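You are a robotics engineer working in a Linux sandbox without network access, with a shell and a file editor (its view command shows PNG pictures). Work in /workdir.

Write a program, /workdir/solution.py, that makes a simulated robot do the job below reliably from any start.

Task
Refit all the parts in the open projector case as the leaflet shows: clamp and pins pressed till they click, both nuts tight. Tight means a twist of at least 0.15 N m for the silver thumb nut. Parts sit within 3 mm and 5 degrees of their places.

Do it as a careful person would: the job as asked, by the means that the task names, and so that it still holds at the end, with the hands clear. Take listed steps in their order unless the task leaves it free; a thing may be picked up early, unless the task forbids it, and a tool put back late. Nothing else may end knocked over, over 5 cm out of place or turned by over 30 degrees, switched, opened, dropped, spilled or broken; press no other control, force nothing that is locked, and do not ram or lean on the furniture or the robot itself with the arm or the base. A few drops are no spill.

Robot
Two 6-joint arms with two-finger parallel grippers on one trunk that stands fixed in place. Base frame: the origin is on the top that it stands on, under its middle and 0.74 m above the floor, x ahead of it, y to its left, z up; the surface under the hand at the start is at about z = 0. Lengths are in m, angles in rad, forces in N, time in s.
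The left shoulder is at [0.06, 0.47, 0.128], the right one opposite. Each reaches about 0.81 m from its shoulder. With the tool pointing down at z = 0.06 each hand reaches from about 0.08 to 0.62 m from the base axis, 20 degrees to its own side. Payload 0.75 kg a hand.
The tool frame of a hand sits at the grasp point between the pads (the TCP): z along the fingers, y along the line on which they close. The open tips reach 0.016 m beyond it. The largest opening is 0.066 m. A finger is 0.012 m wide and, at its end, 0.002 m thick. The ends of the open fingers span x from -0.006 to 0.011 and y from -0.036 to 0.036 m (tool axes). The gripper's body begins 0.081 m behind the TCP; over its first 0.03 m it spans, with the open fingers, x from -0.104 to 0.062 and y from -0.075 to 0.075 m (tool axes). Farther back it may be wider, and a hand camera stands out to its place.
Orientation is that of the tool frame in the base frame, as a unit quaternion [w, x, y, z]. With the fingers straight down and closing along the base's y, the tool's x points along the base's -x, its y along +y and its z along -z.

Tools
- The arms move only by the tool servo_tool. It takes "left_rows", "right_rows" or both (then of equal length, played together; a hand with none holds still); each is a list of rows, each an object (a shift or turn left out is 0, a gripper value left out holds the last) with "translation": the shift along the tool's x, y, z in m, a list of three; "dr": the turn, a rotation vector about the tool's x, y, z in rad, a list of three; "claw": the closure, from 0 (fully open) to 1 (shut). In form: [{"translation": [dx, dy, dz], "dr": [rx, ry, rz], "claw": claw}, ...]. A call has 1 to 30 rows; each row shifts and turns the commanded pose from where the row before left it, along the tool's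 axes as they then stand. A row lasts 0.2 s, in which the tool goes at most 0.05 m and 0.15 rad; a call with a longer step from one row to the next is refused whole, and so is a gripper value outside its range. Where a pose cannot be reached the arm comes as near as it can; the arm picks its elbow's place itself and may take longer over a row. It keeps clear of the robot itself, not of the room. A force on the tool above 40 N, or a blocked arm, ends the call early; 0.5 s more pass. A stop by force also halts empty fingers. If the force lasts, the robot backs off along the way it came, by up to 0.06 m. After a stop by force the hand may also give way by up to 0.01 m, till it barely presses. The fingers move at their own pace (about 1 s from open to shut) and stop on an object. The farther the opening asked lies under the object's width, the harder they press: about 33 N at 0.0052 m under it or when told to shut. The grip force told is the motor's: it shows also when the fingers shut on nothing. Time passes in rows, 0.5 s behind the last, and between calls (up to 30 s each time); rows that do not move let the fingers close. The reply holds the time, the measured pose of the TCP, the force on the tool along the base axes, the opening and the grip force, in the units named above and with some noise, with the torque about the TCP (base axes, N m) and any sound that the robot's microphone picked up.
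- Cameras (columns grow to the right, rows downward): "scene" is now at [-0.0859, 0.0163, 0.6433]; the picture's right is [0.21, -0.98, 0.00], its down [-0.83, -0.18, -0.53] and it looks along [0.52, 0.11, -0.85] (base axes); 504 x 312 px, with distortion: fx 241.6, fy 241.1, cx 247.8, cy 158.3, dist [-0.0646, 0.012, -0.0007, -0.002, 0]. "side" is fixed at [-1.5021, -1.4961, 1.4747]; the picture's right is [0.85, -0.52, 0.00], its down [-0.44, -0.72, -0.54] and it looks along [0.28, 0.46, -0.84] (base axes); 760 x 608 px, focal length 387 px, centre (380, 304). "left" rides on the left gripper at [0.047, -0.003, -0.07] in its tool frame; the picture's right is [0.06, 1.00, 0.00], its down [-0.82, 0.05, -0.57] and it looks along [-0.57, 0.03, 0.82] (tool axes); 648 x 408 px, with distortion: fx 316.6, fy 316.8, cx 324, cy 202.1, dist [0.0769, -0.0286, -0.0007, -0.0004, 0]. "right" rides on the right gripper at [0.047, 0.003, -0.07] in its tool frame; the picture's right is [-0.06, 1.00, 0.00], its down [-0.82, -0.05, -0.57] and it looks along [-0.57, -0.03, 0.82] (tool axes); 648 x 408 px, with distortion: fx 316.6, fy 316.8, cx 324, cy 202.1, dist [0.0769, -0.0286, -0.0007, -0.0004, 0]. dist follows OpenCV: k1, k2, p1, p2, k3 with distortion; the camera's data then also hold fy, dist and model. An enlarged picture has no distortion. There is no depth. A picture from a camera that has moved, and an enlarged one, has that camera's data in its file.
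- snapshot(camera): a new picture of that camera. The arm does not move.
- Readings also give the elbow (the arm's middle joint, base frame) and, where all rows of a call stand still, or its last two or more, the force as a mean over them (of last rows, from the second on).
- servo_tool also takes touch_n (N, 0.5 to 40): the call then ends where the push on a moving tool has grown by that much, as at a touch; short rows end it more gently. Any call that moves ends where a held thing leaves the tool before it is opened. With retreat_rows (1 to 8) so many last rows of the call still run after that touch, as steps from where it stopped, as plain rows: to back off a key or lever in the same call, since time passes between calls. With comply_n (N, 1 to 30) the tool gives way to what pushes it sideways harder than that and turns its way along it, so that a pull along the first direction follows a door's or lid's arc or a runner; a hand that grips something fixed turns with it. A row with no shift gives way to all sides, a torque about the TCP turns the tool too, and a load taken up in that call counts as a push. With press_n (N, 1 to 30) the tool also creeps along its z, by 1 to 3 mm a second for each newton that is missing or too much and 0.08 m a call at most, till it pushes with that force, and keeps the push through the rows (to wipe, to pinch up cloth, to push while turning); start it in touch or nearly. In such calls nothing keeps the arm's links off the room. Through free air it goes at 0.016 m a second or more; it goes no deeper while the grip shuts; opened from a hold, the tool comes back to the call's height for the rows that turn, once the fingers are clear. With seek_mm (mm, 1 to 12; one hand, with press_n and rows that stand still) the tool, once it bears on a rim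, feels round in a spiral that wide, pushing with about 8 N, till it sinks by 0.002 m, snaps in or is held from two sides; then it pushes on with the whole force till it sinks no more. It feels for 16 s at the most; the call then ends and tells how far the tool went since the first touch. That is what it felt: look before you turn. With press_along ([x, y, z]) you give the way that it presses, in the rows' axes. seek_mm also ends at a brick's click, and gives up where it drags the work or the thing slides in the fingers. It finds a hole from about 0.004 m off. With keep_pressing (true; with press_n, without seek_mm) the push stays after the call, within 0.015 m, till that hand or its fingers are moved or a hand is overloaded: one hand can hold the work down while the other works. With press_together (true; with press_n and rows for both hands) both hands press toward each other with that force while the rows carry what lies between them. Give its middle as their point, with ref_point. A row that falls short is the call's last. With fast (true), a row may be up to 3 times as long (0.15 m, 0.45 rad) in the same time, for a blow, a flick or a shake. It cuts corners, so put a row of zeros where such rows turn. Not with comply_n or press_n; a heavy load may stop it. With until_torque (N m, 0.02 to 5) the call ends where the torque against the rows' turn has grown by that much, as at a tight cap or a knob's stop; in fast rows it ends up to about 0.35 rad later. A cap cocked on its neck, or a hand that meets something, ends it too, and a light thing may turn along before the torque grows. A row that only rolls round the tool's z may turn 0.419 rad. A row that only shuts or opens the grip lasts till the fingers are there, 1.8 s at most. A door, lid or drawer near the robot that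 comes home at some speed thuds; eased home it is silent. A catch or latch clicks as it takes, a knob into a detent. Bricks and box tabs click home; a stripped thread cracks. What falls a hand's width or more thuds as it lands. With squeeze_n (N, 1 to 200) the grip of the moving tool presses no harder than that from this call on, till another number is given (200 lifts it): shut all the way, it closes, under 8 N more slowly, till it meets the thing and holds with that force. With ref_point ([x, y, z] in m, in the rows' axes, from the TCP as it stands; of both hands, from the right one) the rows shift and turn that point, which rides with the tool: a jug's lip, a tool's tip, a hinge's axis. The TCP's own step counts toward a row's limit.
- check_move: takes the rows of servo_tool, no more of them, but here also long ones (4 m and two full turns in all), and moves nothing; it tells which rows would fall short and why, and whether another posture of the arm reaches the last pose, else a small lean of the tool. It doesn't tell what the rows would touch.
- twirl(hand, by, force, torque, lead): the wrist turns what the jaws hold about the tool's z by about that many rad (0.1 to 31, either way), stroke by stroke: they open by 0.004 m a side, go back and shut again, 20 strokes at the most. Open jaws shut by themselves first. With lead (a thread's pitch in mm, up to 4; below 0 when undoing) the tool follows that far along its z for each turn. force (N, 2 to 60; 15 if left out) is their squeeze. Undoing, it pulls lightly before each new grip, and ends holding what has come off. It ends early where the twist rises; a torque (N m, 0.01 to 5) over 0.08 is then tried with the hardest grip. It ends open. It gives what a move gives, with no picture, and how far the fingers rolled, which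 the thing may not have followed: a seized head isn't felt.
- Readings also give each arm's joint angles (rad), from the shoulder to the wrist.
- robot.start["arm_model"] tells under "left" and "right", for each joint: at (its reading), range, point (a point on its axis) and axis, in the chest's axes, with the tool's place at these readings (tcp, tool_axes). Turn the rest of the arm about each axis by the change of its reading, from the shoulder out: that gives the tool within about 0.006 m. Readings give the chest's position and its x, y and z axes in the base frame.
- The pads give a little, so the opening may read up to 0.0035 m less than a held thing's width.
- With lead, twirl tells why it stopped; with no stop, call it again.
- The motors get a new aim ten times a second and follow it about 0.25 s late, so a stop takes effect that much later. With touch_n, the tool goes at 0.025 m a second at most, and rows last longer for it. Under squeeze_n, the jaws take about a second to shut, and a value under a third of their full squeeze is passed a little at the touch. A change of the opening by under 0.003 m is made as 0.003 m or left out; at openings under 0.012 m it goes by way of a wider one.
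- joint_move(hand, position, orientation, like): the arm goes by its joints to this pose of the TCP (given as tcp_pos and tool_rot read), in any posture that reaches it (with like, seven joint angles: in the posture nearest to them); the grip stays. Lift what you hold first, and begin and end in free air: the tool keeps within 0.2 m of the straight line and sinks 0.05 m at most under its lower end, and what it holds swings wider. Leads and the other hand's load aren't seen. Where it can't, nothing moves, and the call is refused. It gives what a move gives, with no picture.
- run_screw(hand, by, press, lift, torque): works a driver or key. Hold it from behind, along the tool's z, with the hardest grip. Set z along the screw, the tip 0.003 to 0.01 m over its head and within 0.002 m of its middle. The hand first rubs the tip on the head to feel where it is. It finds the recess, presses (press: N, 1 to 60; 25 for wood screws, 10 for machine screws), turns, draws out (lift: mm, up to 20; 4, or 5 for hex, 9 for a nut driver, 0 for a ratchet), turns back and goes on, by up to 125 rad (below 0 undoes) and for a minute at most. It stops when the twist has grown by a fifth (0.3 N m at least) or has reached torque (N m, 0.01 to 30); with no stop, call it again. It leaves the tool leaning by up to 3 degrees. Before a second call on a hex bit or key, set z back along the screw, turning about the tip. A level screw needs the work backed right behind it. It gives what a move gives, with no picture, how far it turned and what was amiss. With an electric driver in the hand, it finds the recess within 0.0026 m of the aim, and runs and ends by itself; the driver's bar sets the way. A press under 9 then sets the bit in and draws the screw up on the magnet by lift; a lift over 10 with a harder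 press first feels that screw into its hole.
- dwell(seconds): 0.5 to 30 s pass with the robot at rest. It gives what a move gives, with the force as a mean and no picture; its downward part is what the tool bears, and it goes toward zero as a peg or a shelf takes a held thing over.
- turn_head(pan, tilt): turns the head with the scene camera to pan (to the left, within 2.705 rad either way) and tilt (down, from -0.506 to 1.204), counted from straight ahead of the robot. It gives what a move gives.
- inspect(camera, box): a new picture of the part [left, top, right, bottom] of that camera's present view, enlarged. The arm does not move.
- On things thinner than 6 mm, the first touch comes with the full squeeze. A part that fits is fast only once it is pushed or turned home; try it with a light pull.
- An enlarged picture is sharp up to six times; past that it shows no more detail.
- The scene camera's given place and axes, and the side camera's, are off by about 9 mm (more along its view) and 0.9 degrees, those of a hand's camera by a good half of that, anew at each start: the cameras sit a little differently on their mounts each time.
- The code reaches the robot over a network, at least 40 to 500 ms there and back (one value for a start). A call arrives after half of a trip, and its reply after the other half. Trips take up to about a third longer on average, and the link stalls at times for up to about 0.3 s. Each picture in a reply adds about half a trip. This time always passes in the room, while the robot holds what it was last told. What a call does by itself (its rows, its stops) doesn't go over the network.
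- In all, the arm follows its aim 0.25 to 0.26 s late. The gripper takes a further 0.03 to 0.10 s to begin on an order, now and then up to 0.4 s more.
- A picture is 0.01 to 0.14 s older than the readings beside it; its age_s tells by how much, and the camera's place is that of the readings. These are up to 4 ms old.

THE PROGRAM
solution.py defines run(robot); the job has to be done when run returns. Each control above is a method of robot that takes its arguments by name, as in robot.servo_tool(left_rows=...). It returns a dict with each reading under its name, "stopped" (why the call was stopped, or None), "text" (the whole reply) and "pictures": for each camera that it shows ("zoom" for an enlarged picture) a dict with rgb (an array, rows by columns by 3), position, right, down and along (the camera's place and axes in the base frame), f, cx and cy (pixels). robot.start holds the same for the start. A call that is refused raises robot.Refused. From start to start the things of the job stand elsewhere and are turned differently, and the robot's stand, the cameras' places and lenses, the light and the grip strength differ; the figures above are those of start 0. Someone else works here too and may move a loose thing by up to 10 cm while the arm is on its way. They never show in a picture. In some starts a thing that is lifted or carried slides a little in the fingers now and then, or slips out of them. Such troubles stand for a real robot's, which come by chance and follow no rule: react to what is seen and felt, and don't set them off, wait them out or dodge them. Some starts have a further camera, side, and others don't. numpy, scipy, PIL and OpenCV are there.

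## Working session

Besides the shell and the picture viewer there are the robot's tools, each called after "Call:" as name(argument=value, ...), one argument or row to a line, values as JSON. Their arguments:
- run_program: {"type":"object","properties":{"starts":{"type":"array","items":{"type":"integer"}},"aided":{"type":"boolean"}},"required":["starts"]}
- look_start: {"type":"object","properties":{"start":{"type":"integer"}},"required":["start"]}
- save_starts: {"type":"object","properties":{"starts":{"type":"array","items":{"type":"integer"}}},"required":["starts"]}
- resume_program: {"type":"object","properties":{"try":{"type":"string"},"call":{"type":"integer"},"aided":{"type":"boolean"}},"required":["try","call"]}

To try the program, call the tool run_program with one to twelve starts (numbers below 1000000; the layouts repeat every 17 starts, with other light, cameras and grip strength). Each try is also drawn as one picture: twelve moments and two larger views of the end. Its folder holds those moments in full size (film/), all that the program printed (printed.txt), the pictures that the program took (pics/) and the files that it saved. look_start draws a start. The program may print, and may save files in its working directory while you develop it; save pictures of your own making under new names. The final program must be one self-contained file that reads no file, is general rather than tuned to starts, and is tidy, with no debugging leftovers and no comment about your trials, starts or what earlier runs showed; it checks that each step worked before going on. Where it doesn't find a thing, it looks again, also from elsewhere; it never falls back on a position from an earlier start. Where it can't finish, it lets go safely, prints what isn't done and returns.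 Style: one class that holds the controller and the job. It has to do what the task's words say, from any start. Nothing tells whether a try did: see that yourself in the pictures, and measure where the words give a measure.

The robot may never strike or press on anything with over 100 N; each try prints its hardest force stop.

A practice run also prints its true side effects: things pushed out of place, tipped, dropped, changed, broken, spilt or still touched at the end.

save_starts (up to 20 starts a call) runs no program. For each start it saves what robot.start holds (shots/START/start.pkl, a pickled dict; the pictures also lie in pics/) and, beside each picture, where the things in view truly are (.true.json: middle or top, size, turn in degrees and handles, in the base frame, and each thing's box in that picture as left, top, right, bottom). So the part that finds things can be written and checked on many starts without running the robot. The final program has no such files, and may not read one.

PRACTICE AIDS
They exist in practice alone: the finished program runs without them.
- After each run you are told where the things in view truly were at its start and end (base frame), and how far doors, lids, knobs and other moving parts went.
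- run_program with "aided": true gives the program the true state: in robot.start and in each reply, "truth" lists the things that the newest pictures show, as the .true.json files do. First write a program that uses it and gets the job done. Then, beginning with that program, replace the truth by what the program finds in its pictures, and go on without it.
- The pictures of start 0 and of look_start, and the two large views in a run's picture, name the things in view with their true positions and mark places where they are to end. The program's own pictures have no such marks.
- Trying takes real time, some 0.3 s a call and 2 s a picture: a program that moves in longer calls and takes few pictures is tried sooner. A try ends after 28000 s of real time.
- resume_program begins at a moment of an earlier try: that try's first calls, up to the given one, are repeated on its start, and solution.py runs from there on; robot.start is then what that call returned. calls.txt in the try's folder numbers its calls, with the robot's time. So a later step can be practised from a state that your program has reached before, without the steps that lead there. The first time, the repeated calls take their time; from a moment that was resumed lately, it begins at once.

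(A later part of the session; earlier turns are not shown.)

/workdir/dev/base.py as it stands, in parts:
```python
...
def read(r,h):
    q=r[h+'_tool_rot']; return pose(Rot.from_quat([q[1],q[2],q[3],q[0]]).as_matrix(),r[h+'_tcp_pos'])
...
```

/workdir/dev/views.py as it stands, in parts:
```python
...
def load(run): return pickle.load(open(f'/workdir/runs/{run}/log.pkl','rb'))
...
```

View /workdir/v/a.png

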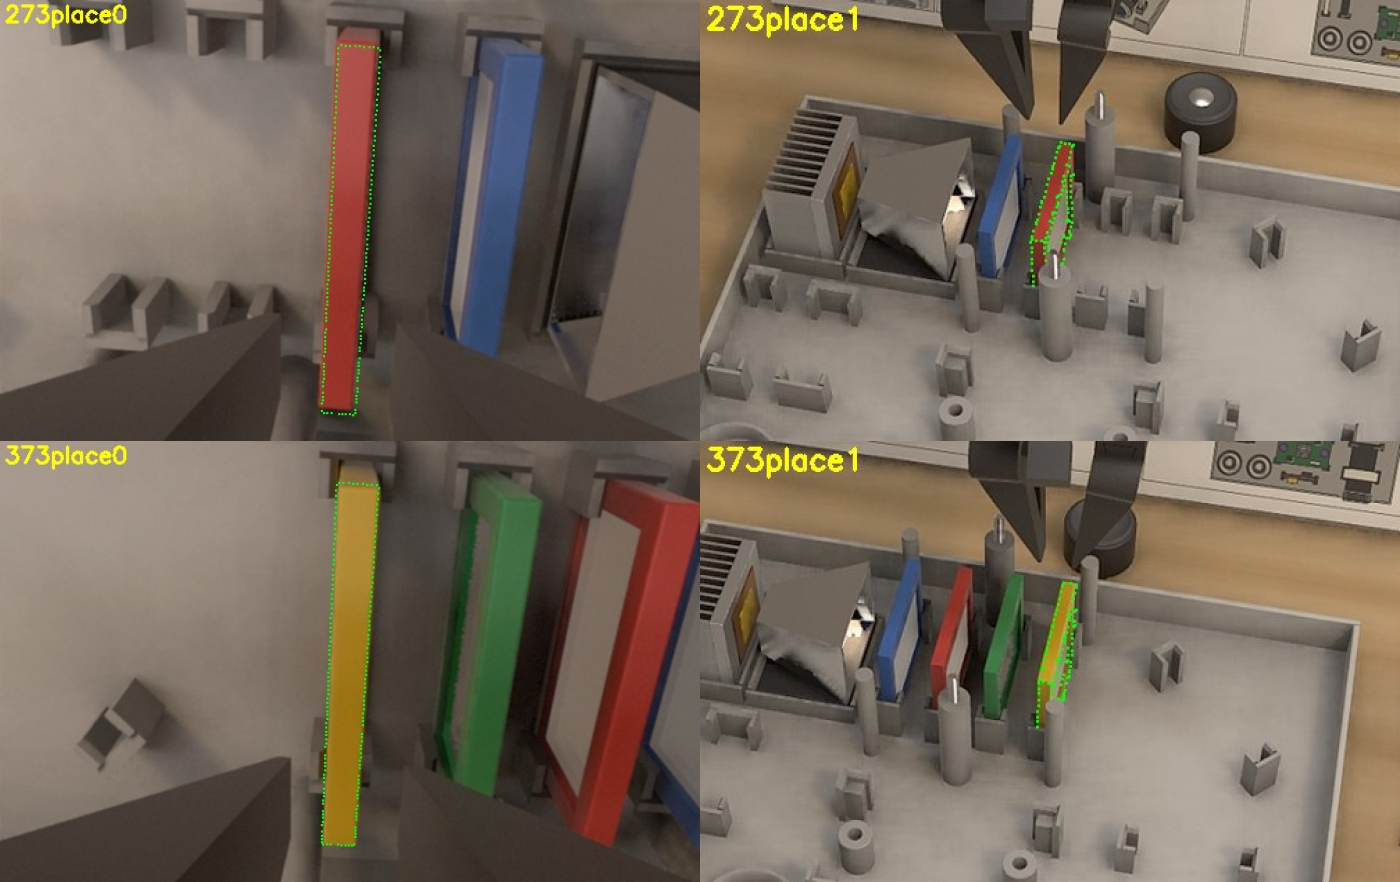

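```bash
cd /workdir/dev; sed -n 1,58p geom.py; sed -n 260,400p vision.py; cat kin.py; sed -n 1,58p scenery.py; sed -n 160,260p scenery.py; sed -n '/def mark_strange/,$p' job1.py
```

```text
import itertools
from types import SimpleNamespace as Record

import cv2
import numpy as np
from scipy.spatial import ConvexHull, cKDTree
from scipy.spatial.transform import Rotation


# ---------------------------------------------------------------- rigid motions

def pose(rotation=None, place=(0, 0, 0)):
    T = np.eye(4)
    if rotation is not None:
        T[:3, :3] = rotation
    T[:3, 3] = place
    return T


def shift(x, y, z):
    return pose(None, (x, y, z))


def rotation_of(vector):
    return cv2.Rodrigues(np.array(vector, float))[0]


def vector_of(rotation):
    return Rotation.from_matrix(rotation).as_rotvec()


def turn(axis, degrees):
    return pose(rotation_of(np.eye(3)['xyz'.index(axis)] * np.radians(degrees)))


def inverse(T):
    return pose(T[:3, :3].T, -T[:3, :3].T @ T[:3, 3])


def apply(T, points):
    return np.asarray(points, float) @ T[:3, :3].T + T[:3, 3]


def nudge(step):
    """The motion for a step of six numbers: shift, then rotation vector."""
    return pose(rotation_of(step[3:]), step[:3])


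def step_of(T):
    return np.r_[T[:3, 3], vector_of(T[:3, :3])]


def skew(v):
    return np.array([[0, -v[2], v[1]], [v[2], 0, -v[0]], [-v[1], v[0], 0]])


def adjoint(T):
    """Maps a small step in the frame T to the same step in the frame that T is given in."""
    if scale not in view.maps:
        wide = np.ones((scale | 1, scale | 1))
        view.maps[scale] = [cv2.GaussianBlur(cv2.dilate(m, wide)[::scale, ::scale], (0, 0), 0.8)
                            for m in view.maps['edges']]
    return view.maps[scale]


def colour_map(view, colour, scale):
    key = (scale, *np.nan_to_num(colour))
    if key not in view.maps:
        view.maps[key] = (likeness(shrunk(view.light, scale), colour) * 255).astype(np.uint8)
    return view.maps[key]


def template(model, direction):
    """Points on a model's edges and faces that show from about this direction in its frame."""
    key = tuple(np.round(unit(direction) * 4.5))
    if key not in model.templates:
        along = -unit(key)
        right = unit(np.cross(along, (0.31, 0.53, 0.79)))
        T = pose(np.c_[right, np.cross(along, right), along], model.middle - 8 * model.radius * along)
        half = int(70 + 0.8 * min(model.radius, 200))
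        view = Record(f=7.5 * half, centre=np.array([half + 10.0] * 2), size=np.array([2 * half + 20] * 2), T=T)
        line = outline(view, model, np.eye(4), gap=5)
        edge = line.index[np.linspace(0, len(line.index) - 1, min(len(line.index), half)).astype(int)]
        v, u = np.nonzero(cv2.erode((line.drawn.face > 0).astype(np.uint8), np.ones((3, 3))))
        v, u = (a[(np.arange(48) * len(a) / 48).astype(int)] for a in (v, u))
        inner = T[:3, 3] + rays(line.window, np.c_[u, v]) / line.drawn.nearness[v, u][:, None]
        model.templates[key] = Record(points=np.r_[model.points[edge], inner], tangents=model.tangents[edge],
                                      kinds=model.kinds[line.drawn.face[v, u] - 1])
    return model.templates[key]


def search(view, model, rests, spots, reach, grain=2.5):
    """Tries a model in each of the poses `rests`, carried over the table to within `reach` pixels of each of the
    pixels `spots`. Gives the best (score, pose) of each try, the best first. `grain` is the step in mm."""
    if not len(spots):
        return []
    far = np.median(apply(inverse(view.T), on_level(view, spots, 0))[:, 2])
    scale = int(np.clip(round(grain * view.f / far), 2, 10))
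    r = int(np.ceil(reach / scale))
    maps = np.array(edge_maps(view, scale) + [colour_map(view, c, scale) for c in model.palette])
    maps = np.pad(maps, ((0, 0), (2 * r + 1, 2 * r + 1), (2 * r + 1, 2 * r + 1)), constant_values=40)
    patches = np.lib.stride_tricks.sliding_window_view(maps, (2 * r + 1, 2 * r + 1), (1, 2))
    last, back, found = np.array(patches.shape[:0:-1][2:]) - 1, inverse(view.T), []
    for rest in rests:
        middle = apply(rest, model.middle)
        for spot, place in zip(spots, on_level(view, spots, middle[2])):
            M = back @ shift(*(place - middle)) @ rest
            shape = template(model, -M[:3, :3].T @ M[:3, 3] - model.middle)
            points, n = apply(M, shape.points), len(shape.tangents)
            along = shape.tangents @ M[:3, :3].T
            along = along[:, :2] - points[:n, :2] * (along[:, 2:] / points[:n, 2:])
            layers = np.r_[np.round(np.arctan2(along[:, 0], -along[:, 1]) * 8 / np.pi).astype(int) % 8, shape.kinds + 8]
            u, v = np.clip(np.round(project(view, points) / scale).astype(int) + r + 1, 0, last).T
            answers = patches[layers, v, u]
            score = answers[:n].sum(0, np.uint16).astype(np.float32) * answers[n:].sum(0, np.uint16)
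            j, i = divmod(int(score.argmax()), 2 * r + 1)
            found.append((score[j, i] / (n * len(shape.kinds) * 255 ** 2), spot + (np.array([i, j]) - r) * scale, rest))
    found.sort(key=lambda f: -f[0])
    return [(score, shift(*(on_level(view, uv, apply(rest, model.middle)[2]) - apply(rest, model.middle))) @ rest)
            for score, uv, rest in found[:300]]


def search_eye(views, models, steps):
    """Of many small steps of a camera, the ones that lay each model best on the edges in its view."""
    score = 0
    for view, model in zip(views, models):
        line, maps = outline(view, model, np.eye(4), gap=8), np.array(edge_maps(view, 4))
        layers = np.round(np.arctan2(line.across[:, 1], line.across[:, 0]) * 8 / np.pi).astype(int) % 8
        uv = np.round(project(view, apply(inverse(view.T), line.points) - steps[:, None]) / 4).astype(int)
        u, v = np.moveaxis(np.clip(uv, 0, np.array(maps.shape[:0:-1]) - 1), -1, 0)
        score = score + maps[layers, v, u].mean(1)
    return steps[np.argsort(-score)]


def spots_in(view, wanted, reach):
    """Pixels, twice `reach` apart, that cover the wanted part of a view."""
    near = cv2.dilate(wanted.astype(np.uint8), np.ones((2 * reach + 1, 2 * reach + 1)))[reach::2 * reach, reach::2 * reach]
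    return np.argwhere(near)[:, ::-1] * 2.0 * reach + reach


def mosaic(whole, tiles):
    """One picture, its focal length and centre, from enlarged parts of the picture `whole`."""
    def mapping(picture, f, centre):
        k = f / picture['f']
        return np.c_[np.eye(2) * k, centre - k * (np.array([picture['cx'], picture['cy']]) - 0.5)]

    k = np.median([tile['f'] for tile in tiles]) / whole['f']
    f, centre = k * whole['f'], k * np.array([whole['cx'], whole['cy']]) - 0.5
    size = tuple(int(k * n) for n in whole['rgb'].shape[1::-1])
    rgb = cv2.warpAffine(whole['rgb'], mapping(whole, f, centre), size, borderMode=cv2.BORDER_REPLICATE)
    for tile in tiles:
        M = mapping(tile, f, centre)
        inside = cv2.warpAffine(np.ones(tile['rgb'].shape[:2], np.uint8), M, size, flags=cv2.INTER_NEAREST) > 0
        if inside.any():
            sharp = cv2.warpAffine(tile['rgb'], M, size, flags=cv2.INTER_CUBIC, borderMode=cv2.BORDER_REPLICATE)[inside]
            rgb[inside] = np.clip(sharp * (rgb[inside].mean(0) / (sharp.mean(0) + 1e-3)), 0, 255)
    return rgb, f, centre
from geom import *


# ---------------------------------------------------------------- the arms

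def arm_of(description, chest):
    """An arm's axes with all joints at zero, from the robot's description of it."""
    used = [i for i, axis in enumerate(description['axis']) if np.any(axis)]
    points = (np.array(description['point'])[used] + chest) * 1000
    axes, angles = unit(np.array(description['axis'])[used]), np.array(description['at'])[used]
    tool = shift(*(np.array(description['tcp']) + chest) * 1000)
    for j in range(6):
        back = shift(*points[j]) @ pose(rotation_of(-axes[j] * angles[j])) @ shift(*-points[j])
        points[j + 1:], axes[j + 1:], tool = apply(back, points[j + 1:]), axes[j + 1:] @ back[:3, :3].T, back @ tool
    return Record(used=used, signs=np.round(axes.sum(1)), limits=np.array(description['range'])[used],
                  shoulder=points[1], upper=points[2] - points[1], fore=points[4, 2] - points[2, 2],
                  reach=tool[2, 3] - points[4, 2])


def links(arm, q):
    """The frames behind each of the six joints; the last one stands at the TCP."""
    offsets = (arm.shoulder, (0, 0, 0), arm.upper, (0, 0, arm.fore), (0, 0, 0), (0, 0, arm.reach))
    T, frames = np.eye(4), []
    for offset, axis, value in zip(offsets, (2, 1, 1, 2, 1, 2), q * arm.signs):
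        c, s, (i, j) = np.cos(value), np.sin(value), ((axis + 1) % 3, (axis + 2) % 3)
        joint = shift(*offset)
        joint[i, i], joint[i, j], joint[j, i], joint[j, j] = c, -s, s, c
        T = T @ joint
        frames.append(T)
    return frames


def jacobian(arm, q):
    """The tool's step, in its own frame, for a turn of each joint."""
    frames = links(arm, q)
    back = inverse(frames[5])
    return np.array([adjoint(back @ T)[:, 3 + axis] for T, axis in zip(frames, (2, 1, 1, 2, 1, 2))]).T * arm.signs


def joints_for(arm, T, near=None):
    """Joint angles, elbow up, for a tool pose: those next to `near`, else with the wrist unflipped.
    They may lie beyond the limits; None if the pose is out of reach."""
    x, y, z = T[:3, 3] - arm.reach * T[:3, 2] - arm.shoulder
    out, upper = np.hypot(x, y), np.hypot(*arm.upper[::2])
    bend = (out ** 2 + z ** 2 - upper ** 2 - arm.fore ** 2) / (2 * upper * arm.fore)
    if abs(bend) >= 1:
        return None
    bend, kink, waist = np.arccos(bend), np.arctan2(*arm.upper[::2]), np.arctan2(y, x)
    lean = np.arctan2(out, z) - np.arctan2(arm.fore * np.sin(bend), upper + arm.fore * np.cos(bend))
    R = rotation_of((0, -lean - bend, 0)) @ rotation_of((0, 0, -waist)) @ T[:3, :3]
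    q = np.array([waist, lean - kink, bend + kink, np.arctan2(R[1, 2], R[0, 2]), np.arccos(np.clip(R[2, 2], -1, 1)),
                  np.arctan2(R[2, 1], -R[2, 0])]) * arm.signs
    if near is None:
        return q
    options = [near + (p - near + np.pi) % (2 * np.pi) - np.pi
               for p in (q, q * (1, 1, 1, 1, -1, 1) + (0, 0, 0, np.pi, 0, np.pi))]
    return min(options, key=lambda p: np.abs(p - near).sum())


def gravity_loads(arm, q):
    """Rough torques of the arm's own weight about its joints, in N m."""
    frames = links(arm, q)
    masses = ((1, arm.upper * (0.3, 0, 0.7), 0.8), (2, (0, 0, 120), 0.7), (3, (0, 0, -30), 0.4),
              (5, (-5, 0, -110), 0.9))
    loads = np.zeros(6)
    for link, centre, mass in masses:
        place = apply(frames[link], centre)
        for j, axis in enumerate((2, 1, 1, 2, 1, 2)[:link + 1]):
            lever = place - frames[j][:3, 3]
            loads[j] += (lever[0] * frames[j][1, axis] - lever[1] * frames[j][0, axis]) * mass * 0.00981
    return loads * arm.signs


# An arm's errors: offsets of its joints, its camera's mount, its base, and the joints' sag under its weight.
ERRORS = np.r_[np.radians([2.5] * 6), 4, 4, 9, np.radians([0.7] * 3), 15, 15, 2, np.radians([0.3, 0.3, 1.5]),
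               np.radians([0.001, 0.1, 0.15, 0.4, 0.4, 0.001])]


def true_joints(arm, q):
    return q + arm.errors[:6] + arm.errors[18:] * gravity_loads(arm, q)


def tool_at(arm, q):
    """Where the tool truly is when the joints read q."""
    return nudge(arm.errors[12:18]) @ links(arm, true_joints(arm, q))[5]


def mount_of(arm):
    return arm.mount @ nudge(arm.errors[6:12])


def readings_for(arm, T, near=None):
    """What the joints read when the tool is truly at T; None if it is out of reach."""
    q = joints_for(arm, inverse(nudge(arm.errors[12:18])) @ T, near)
    return None if q is None else 2 * q - true_joints(arm, q)


def camera_slopes(arm, q):
    """The camera's pose, and its step for a change of each error. Without q: its pose on the tool."""
    mount, H = mount_of(arm), np.zeros((6, 24))
    H[:, 6:12] = np.eye(6)
    if q is None:
        return mount, H
    camera = tool_at(arm, q) @ mount
    H[:, :6], H[:, 12:18] = adjoint(inverse(mount)) @ jacobian(arm, true_joints(arm, q)), adjoint(inverse(camera))
    H[:, 18:] = H[:, :6] * gravity_loads(arm, q)
    return camera, H


def calibrate(arm):
    """Fits an arm's errors to its sightings, each (joint readings, camera pose, covariance)."""
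    for _ in range(3):
        information, pull = np.diag(ERRORS ** -2), -arm.errors / ERRORS ** 2
        for q, seen, covariance in arm.sightings:
            camera, H = camera_slopes(arm, q)
            miss, weight = step_of(inverse(camera) @ seen), np.linalg.inv(covariance)
            if len(arm.sightings) > 6:
                weight /= 1 + miss @ weight @ miss / 40
            information, pull = information + H.T @ weight @ H, pull + H.T @ weight @ miss
        arm.covariance = np.linalg.inv(information)
        arm.errors = arm.errors + arm.covariance @ pull
from geom import *


# ---------------------------------------------------------------- the case and what stands around it

GREY, SLATE, BLACK, PAPER, MIRROR = (160, 153, 145), (96, 94, 94), (44, 38, 33), (205, 185, 165), (np.nan,) * 3
FLOOR = 8.0


def guide(inner, low, high, height, axis, colour):
    """A wall with a chamfer that leads a part in."""
    return prism([(inner, 0), (inner + 3, 0), (inner + 3, height), (inner + 1.2, height), (inner, height - 2)],
                 axis, low, high, colour)


def slot(x, y, half_width, half_length, arm, height, yaw=0, colour=GREY):
    end = guide(half_length, -half_width - 3, half_width + 3, height, 'x', colour)
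    end += mirrored(guide(half_width, half_length - arm, half_length, height, 'y', colour), 'x')
    return moved(mirrored(end, 'y'), shift(x, y, 0) @ turn('z', yaw))


def socket(x, y, half_width, half_length, height, colour=GREY):
    walls = mirrored(guide(half_length, -half_width - 3, half_width + 3, height, 'x', colour), 'y')
    walls += mirrored(guide(half_width, -half_length, half_length, height, 'y', colour), 'x')
    return moved(walls, shift(x, y, 0))


def case_shape():
    """The case, with its origin in the middle of its floor's upper face."""
    shape = box(-160, 160, -118, 118, -4.8, 0, GREY) + mirrored(box(157, 160, -115, 115, 0, 19.5, GREY), 'x')
    for x0, x1, y in ((-160, 160, 115), (-160, 67.5, -118), (132.5, 160, -118)):
        shape += box(x0, x1, y, y + 3, 0, 19.5, GREY)
    for x in (-45, -21, 3, 27):
        shape += slot(x, 55, 3.5, 29.5, 6, 22)
    shape += slot(100, 55, 3.5, 36.5, 6, 22, 45) + slot(-145, -18, 4.5, 26.5, 6, 20) + slot(-112, -18, 8, 25.5, 6, 18)
    shape += slot(-5, -94, 4.5, 29.5, 4, 16, 90) + slot(100, -22, 3.5, 27.5, 5, 18, 90)
    shape += socket(-133, 55, 15.5, 26.5, 12) + socket(-87, 55, 22.5, 26.5, 10) + box(88, 112, -100, -92, 0, 5.7, GREY)
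    shape += socket(72.5, -75, 3, 8.5, 12) + socket(127.5, -75, 3, 8.5, 12)
    for x in (-131, -78):
        shape += lathe([(18.6, 0), (21.9, 0), (21.9, 9), (19.5, 9), (18.6, 8.2)], GREY, (x, -85), hollow=True)
    corner = guide(46.5, 18.5, 29.5, 25, 'y', GREY) + guide(26.5, 36.5, 46.5, 25, 'x', GREY)
    corner += box(38.6, 46.5, 18.6, 26.5, 0, 19.8, GREY)
    shape += moved(mirrored(mirrored(corner, 'y') + tube(2.7, 7.5, 0, 19.6, GREY, (36, 0)), 'x'), shift(-5, -46, 0))
    shape += moved(mirrored(mirrored(rod(4, 0, 53, GREY, (42, 42), sides=16), 'x'), 'y'), shift(-8, 55, 0))
    for y in (8, 102):
        shape += rod(7, 0, 53, GREY, (-9, y)) + lathe([(2.5, 53), (2.5, 67), (1.5, 68)], MIRROR, (-9, y), sides=16)
    return shape


def rack_shape():
    shape = box(-91.5, 91.5, -85, 85, -FLOOR, 0, SLATE)
    for x, size in ((66, (8, 25.5)), (22, (3.5, 36.5)), (-22, (4.5, 29.5)), (-66, (4.5, 26.5))):
        shape += slot(x, -44.5, 3.5, 29.5, 4, 12, 0, SLATE) + slot(x, 41.3, *size, 4, 12, 0, SLATE)
    return shape


def mat_shape():
    shape = box(-100, 100, -65, 65, -FLOOR, 0, SLATE) + box(-74, -50, -26, -18, 0, 6, SLATE)
# ---------------------------------------------------------------- the robot

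DARK = (48, 42, 36)
TIP = np.array([2.8, 0, 16.5])


def finger_shape(back=-52):
    """The finger on the tool's +y side with the gripper shut, as far back as asked: a tip, two struts with a hole
    between them, and a carriage."""
    def section(x0, x1, z):
        inner, outer = (16.5 - z) * 0.102, min(1.4 + (16.5 - z) * 0.447, 25.8)
        return [(x0, inner, z), (x1, inner, z), (x1, outer, z), (x0, outer, z)]

    pieces = ([(-1.7, 8.2, 16.5), (-8, 11.6, -0.8)],
              [(-8, 1.9, -0.8), (-18.7, -8.8, -30), (-26.7, -16.8, -52)],
              [(1.9, 11.6, -0.8), (7.1, 17.4, -30), (8.4, 18.9, -37.4), (18.6, 26.6, -46.5), (18.6, 26.6, -52)])
    shape = [loft([section(*s) for s in piece if s[2] >= back], DARK)[0] for piece in pieces]
    return shape + box(-24, 24, -6, 28, -72, -52, DARK)


def palm_shape():
    """The rail, the camera, and the housing behind them."""
    shape = box(-21, 21, -75, 75, -100, -72, DARK) + box(35, 64, -24, 24, -125, -71, DARK)
    return shape + box(-104, 40, -28, 28, -135, -93, DARK) + box(-36, 36, -36, 36, -225, -100, DARK)


def link_shapes(arm):
    """The shapes that turn with an arm's first three joints."""
    upper = box(-24, 24, -48, 48, 0, 45, DARK) + box(-14, 14, -14, 14, 45, arm.upper[2], DARK)
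    upper += box(-22, arm.upper[0] + 24, -46, 46, arm.upper[2] - 24, arm.upper[2] + 24, DARK)
    fore = box(-24, 24, -46, 46, -24, 50, DARK) + box(-24, 24, -26, 26, 50, arm.fore + 20, DARK)
    return [box(-26, 26, -48, 48, -50, 22, DARK), upper, fore]


def foot_shape():
    """An arm's foot, about its first axis."""
    shape = moved(rod(106, 0, 22, DARK, sides=8), turn('z', 22.5)) + rod(72, 22, 80, DARK, sides=12)
    return shape + box(-190, -70, -52, 52, 0, 70, DARK)


def pole_shape():
    leaning = np.eye(4)
    leaning[0, 2] = -0.24
    return rod(54, 0, 24, DARK, sides=12) + moved(rod(24, 24, 540, DARK, sides=12), leaning)
    def mark_strange(self, view):
        """Takes all that is not known on the table to be as high as the view allows."""
        wanted = cv2.morphologyEx(self.wanted(view, self.drawing(view)).astype(np.uint8), cv2.MORPH_OPEN, np.ones((5, 5)))
        ground = ground_of(view)
        points, columns = [NO_POINTS], thinned(ground[(wanted > 0) & self.on_table(ground, 25)], 8)
        columns = columns[np.array([not self.support(point) for point in columns], bool)]
        for height in range(0, 130, 8):
            u, v = np.clip(pixels(view, columns + (0, 0, height)) / 4, 0, np.array(wanted.shape[::-1]) - 1).astype(int).T
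            columns = columns[wanted[v, u] > 0]
            points.append(columns + (0, 0, height))
        self.strange = np.concatenate(points)
```

```bash
cd /workdir/dev; python - <<'E'
import ast,collections,re
s=open('core.py').read(); t=ast.parse(s)
print('long',[(i+1,len(l)) for i,l in enumerate(s.splitlines()) if len(l)>120])
loads=collections.Counter(); stores=collections.Counter()
for n in ast.walk(t):
    if isinstance(n,ast.Name): (loads if isinstance(n.ctx,ast.Load) else stores)[n.id]+=1
    elif isinstance(n,ast.Attribute): (loads if isinstance(n.ctx,ast.Load) else stores)[n.attr]+=1
    elif isinstance(n,(ast.FunctionDef,ast.ClassDef)): stores[n.name]+=1
    elif isinstance(n,ast.arg): stores[n.arg]+=1
    elif isinstance(n,ast.Call) and getattr(n.func,'id','') in('Record','Thing'):
        for k in n.keywords:
            if k.arg: stores[k.arg]+=1
    elif isinstance(n,ast.alias): stores[n.asname or n.name]+=1
print('unused',[k for k in stores if not loads[k]])
for f in ast.walk(t):
    if isinstance(f,ast.FunctionDef):
        L={n.id for n in ast.walk(f) if isinstance(n,ast.Name) and isinstance(n.ctx,ast.Load)}
        S={n.id for n in ast.walk(f) if isinstance(n,ast.Name) and isinstance(n.ctx,ast.Store)}|{a.arg for a in f.args.args}
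        u=S-L-{'_','self'}
        if u: print(f.name,u)
E
ls /workdir/runs/033_start17; head -c 600 /workdir/runs/033_start17/calls.txt; python -c "
import pickle; L=pickle.load(open('/workdir/runs/033_start17/log.pkl','rb')); print(type(L),len(L)); print(str(L[30] if isinstance(L,list) else list(L))[:900])"; du -sh /workdir/runs; df -h /workdir | tail -1
```

```text
long [(384, 124), (501, 123), (797, 127), (876, 121), (1221, 121), (1383, 122), (1388, 121), (1647, 126), (1653, 121), (1686, 122), (1762, 123), (1797, 122), (1857, 121), (1884, 123), (1893, 121), (2326, 122), (2334, 123), (2403, 121)]
unused ['run', '__init__', '_']
spots_in {'view'}
calls.txt
film
film.png
joints.txt
ov
pics
printed.txt
solution.py
state_1008.pkl
state_1043.pkl
state_1077.pkl
state_108.pkl
state_1093.pkl
state_1127.pkl
state_1141.pkl
state_1152.pkl
state_1168.pkl
state_1269.pkl
state_1286.pkl
state_1297.pkl
state_1314.pkl
state_134.pkl
state_1439.pkl
state_148.pkl
state_181.pkl
state_195.pkl
state_224.pkl
state_242.pkl
state_274.pkl
state_288.pkl
state_330.pkl
state_346.pkl
state_374.pkl
state_391.pkl
state_418.pkl
state_436.pkl
state_466.pkl
state_487.pkl
state_509.pkl
state_536.pkl
state_551.pkl
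state_579.pkl
state_592.pkl
state_625.pkl
state_639.pkl
state_664.pkl
state_690.pkl
state_706.pkl
state_716.pkl
state_733.pkl
state_761.pkl
state_775.pkl
state_800.pkl
state_815.pkl
state_840.pkl
state_861.pkl
state_883.pkl
state_908.pkl
state_91.pkl
state_929.pkl
state_939.pkl
state_956.pkl
state_977.pkl
trace.txt
1 1.7 s joint_move
2 5.9 s servo_tool
3 6.7 s joint_move
4 9.5 s servo_tool
5 10.6 s turn_head
6 10.7 s inspect
7 10.8 s inspect
8 10.9 s inspect
9 11.0 s inspect
10 11.1 s inspect
11 11.2 s inspect
12 11.3 s inspect
13 11.4 s inspect
14 11.5 s inspect
15 11.6 s inspect
16 11.8 s inspect
17 11.9 s inspect
18 12.0 s inspect
19 12.1 s inspect
20 12.1 s inspect
21 12.2 s inspect
22 12.3 s inspect
23 43.1 s joint_move
24 47.6 s servo_tool
25 48.8 s servo_tool
26 48.8 s inspect
27 50.1 s servo_tool
28 50.1 s inspect
29 52.0 s servo_tool
30 54.0 s inspect
31 56.0 s joint_move
32 61.9 s servo_tool
3317G	/workdir/runs
/dev/vda        252G   19G   63G  23% /Traceback (most recent call last):
  File "<string>", line 2, in <module>
    import pickle; L=pickle.load(open('/workdir/runs/033_start17/log.pkl','rb')); print(type(L),len(L)); print(str(L[30] if isinstance(L,list) else list(L))[:900])
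                                 ~~~~^^^^^^^^^^^^^^^^^^^^^^^^^^^^^^^^^^^^^^^^^^
FileNotFoundError: [Errno 2] No such file or directory: '/workdir/runs/033_start17/log.pkl'
```

```bash
cd /workdir/dev; export OMP_NUM_THREADS=1 OPENBLAS_NUM_THREADS=1; mkdir -p /tmp/bak1; cp *.py /tmp/bak1/; awk 'length>120{print FILENAME":"FNR": "$0}' geom.py vision.py kin.py scenery.py parts.py detect.py job?.py; grep -n "overview\|spots_in\|^def \(cloud_of\|thinned\)" job?.py detect.py vision.py
```

```text
vision.py:221:                                          np.r_[step_of(inverse(expected) @ T), offsets], np.geomspace(reach / 2.2, 0.7, 14))
vision.py:338:     near = cv2.dilate(wanted.astype(np.uint8), np.ones((2 * reach + 1, 2 * reach + 1)))[reach::2 * reach, reach::2 * reach]
scenery.py:157:     return lathe([(2.7, 0), (9.5, 0), (9.5, 6), (12.2, 6), (12.2, 15.3), (11.5, 16), (2.7, 16)], MIRROR, hollow=True, sides=32)
parts.py:34:             grid = itertools.product(*(np.arange(a + spacing / 2, b, spacing) for a, b in zip(flat.min(0), flat.max(0))))
job1.py:142:         boxes = [(0, 0, width, height)] + [(i * width // 4, j * height // 4, (i + 1) * width // 4, (j + 1) * height // 4)
job1.py:304:         wanted = cv2.morphologyEx(self.wanted(view, self.drawing(view)).astype(np.uint8), cv2.MORPH_OPEN, np.ones((5, 5)))
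job1.py:309:             u, v = np.clip(pixels(view, columns + (0, 0, height)) / 4, 0, np.array(wanted.shape[::-1]) - 1).astype(int).T
job2.py:256:             if q is not None and len(views) < 60 and self.in_sight(arm, q, apply(self.case.T, self.case.cloud[::40])) > 0.55 \
job2.py:262:             gains = [np.linalg.slogdet(np.eye(6) + weight @ H @ arm.covariance @ H.T)[1] - 0.25 * np.abs(q - arm.q).sum()
job2.py:295:                      for view, model in zip(views, models)] for T in starts), key=lambda pair: sum(f.score for f in pair))
job3.py:43:                     total += 2 * (1 - min(1, 3 * self.in_sight(arm, joints[1], apply(self.case.T, self.case.cloud[::40]))))
job3.py:78:         return self.stance(arm, grasp, [shift(*spot) @ turn('z', a) @ rest @ S for a in range(0, 360, 30)], points, False)
job3.py:138:             poses = [shift(*middle + move) @ turn('z', yaw) @ shift(*-middle) @ part.T @ S for S in part.kind.symmetries]
job3.py:165:             T = turn('z', np.degrees(np.arctan2(*(middle - arm.shoulder)[1::-1]))) @ turn('y', -tilt) @ DOWN @ shift(*-TIP)
job3.py:174:                 ways.append((arm, T, 0, *[behind[np.flatnonzero(rooms < least).max(initial=0) + 1] for least in (8, 0)]))
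job4.py:365:             return fit(views, model, start, upright_spread(start, mm, degrees, model.middle), reaches, unders, rough=0.25)
job4.py:373:         tilt = np.degrees(np.arccos(min(1, found.T[:3, 2] @ part.T[:3, 2]))) if part.kind.round else angle(found.T, part.T)
job4.py:442:                 options.append((q, (np.abs(p[:, 0]) < 0.8 * p[:, 2]) & (np.abs(p[:, 1] + 0.3 * p[:, 2]) < 0.26 * p[:, 2])
job1.py:74:        self.scene, self.overview, self.casts = None, None, dict.fromkeys(('scene', 'left', 'right'), 1.0)
job1.py:205:        self.overview, self.walls = view, walls_in(view)
job4.py:430:    def lookouts(self, arm, overview):
job4.py:434:        drawn, uv = self.drawing(overview), pixels(overview, grid)
job4.py:435:        u, v = np.clip(uv, 0, overview.size - 1).astype(int).T
detect.py:52:    return spots_in(view, wanted, reach // 4) * 4
vision.py:336:def spots_in(view, wanted, reach):
```

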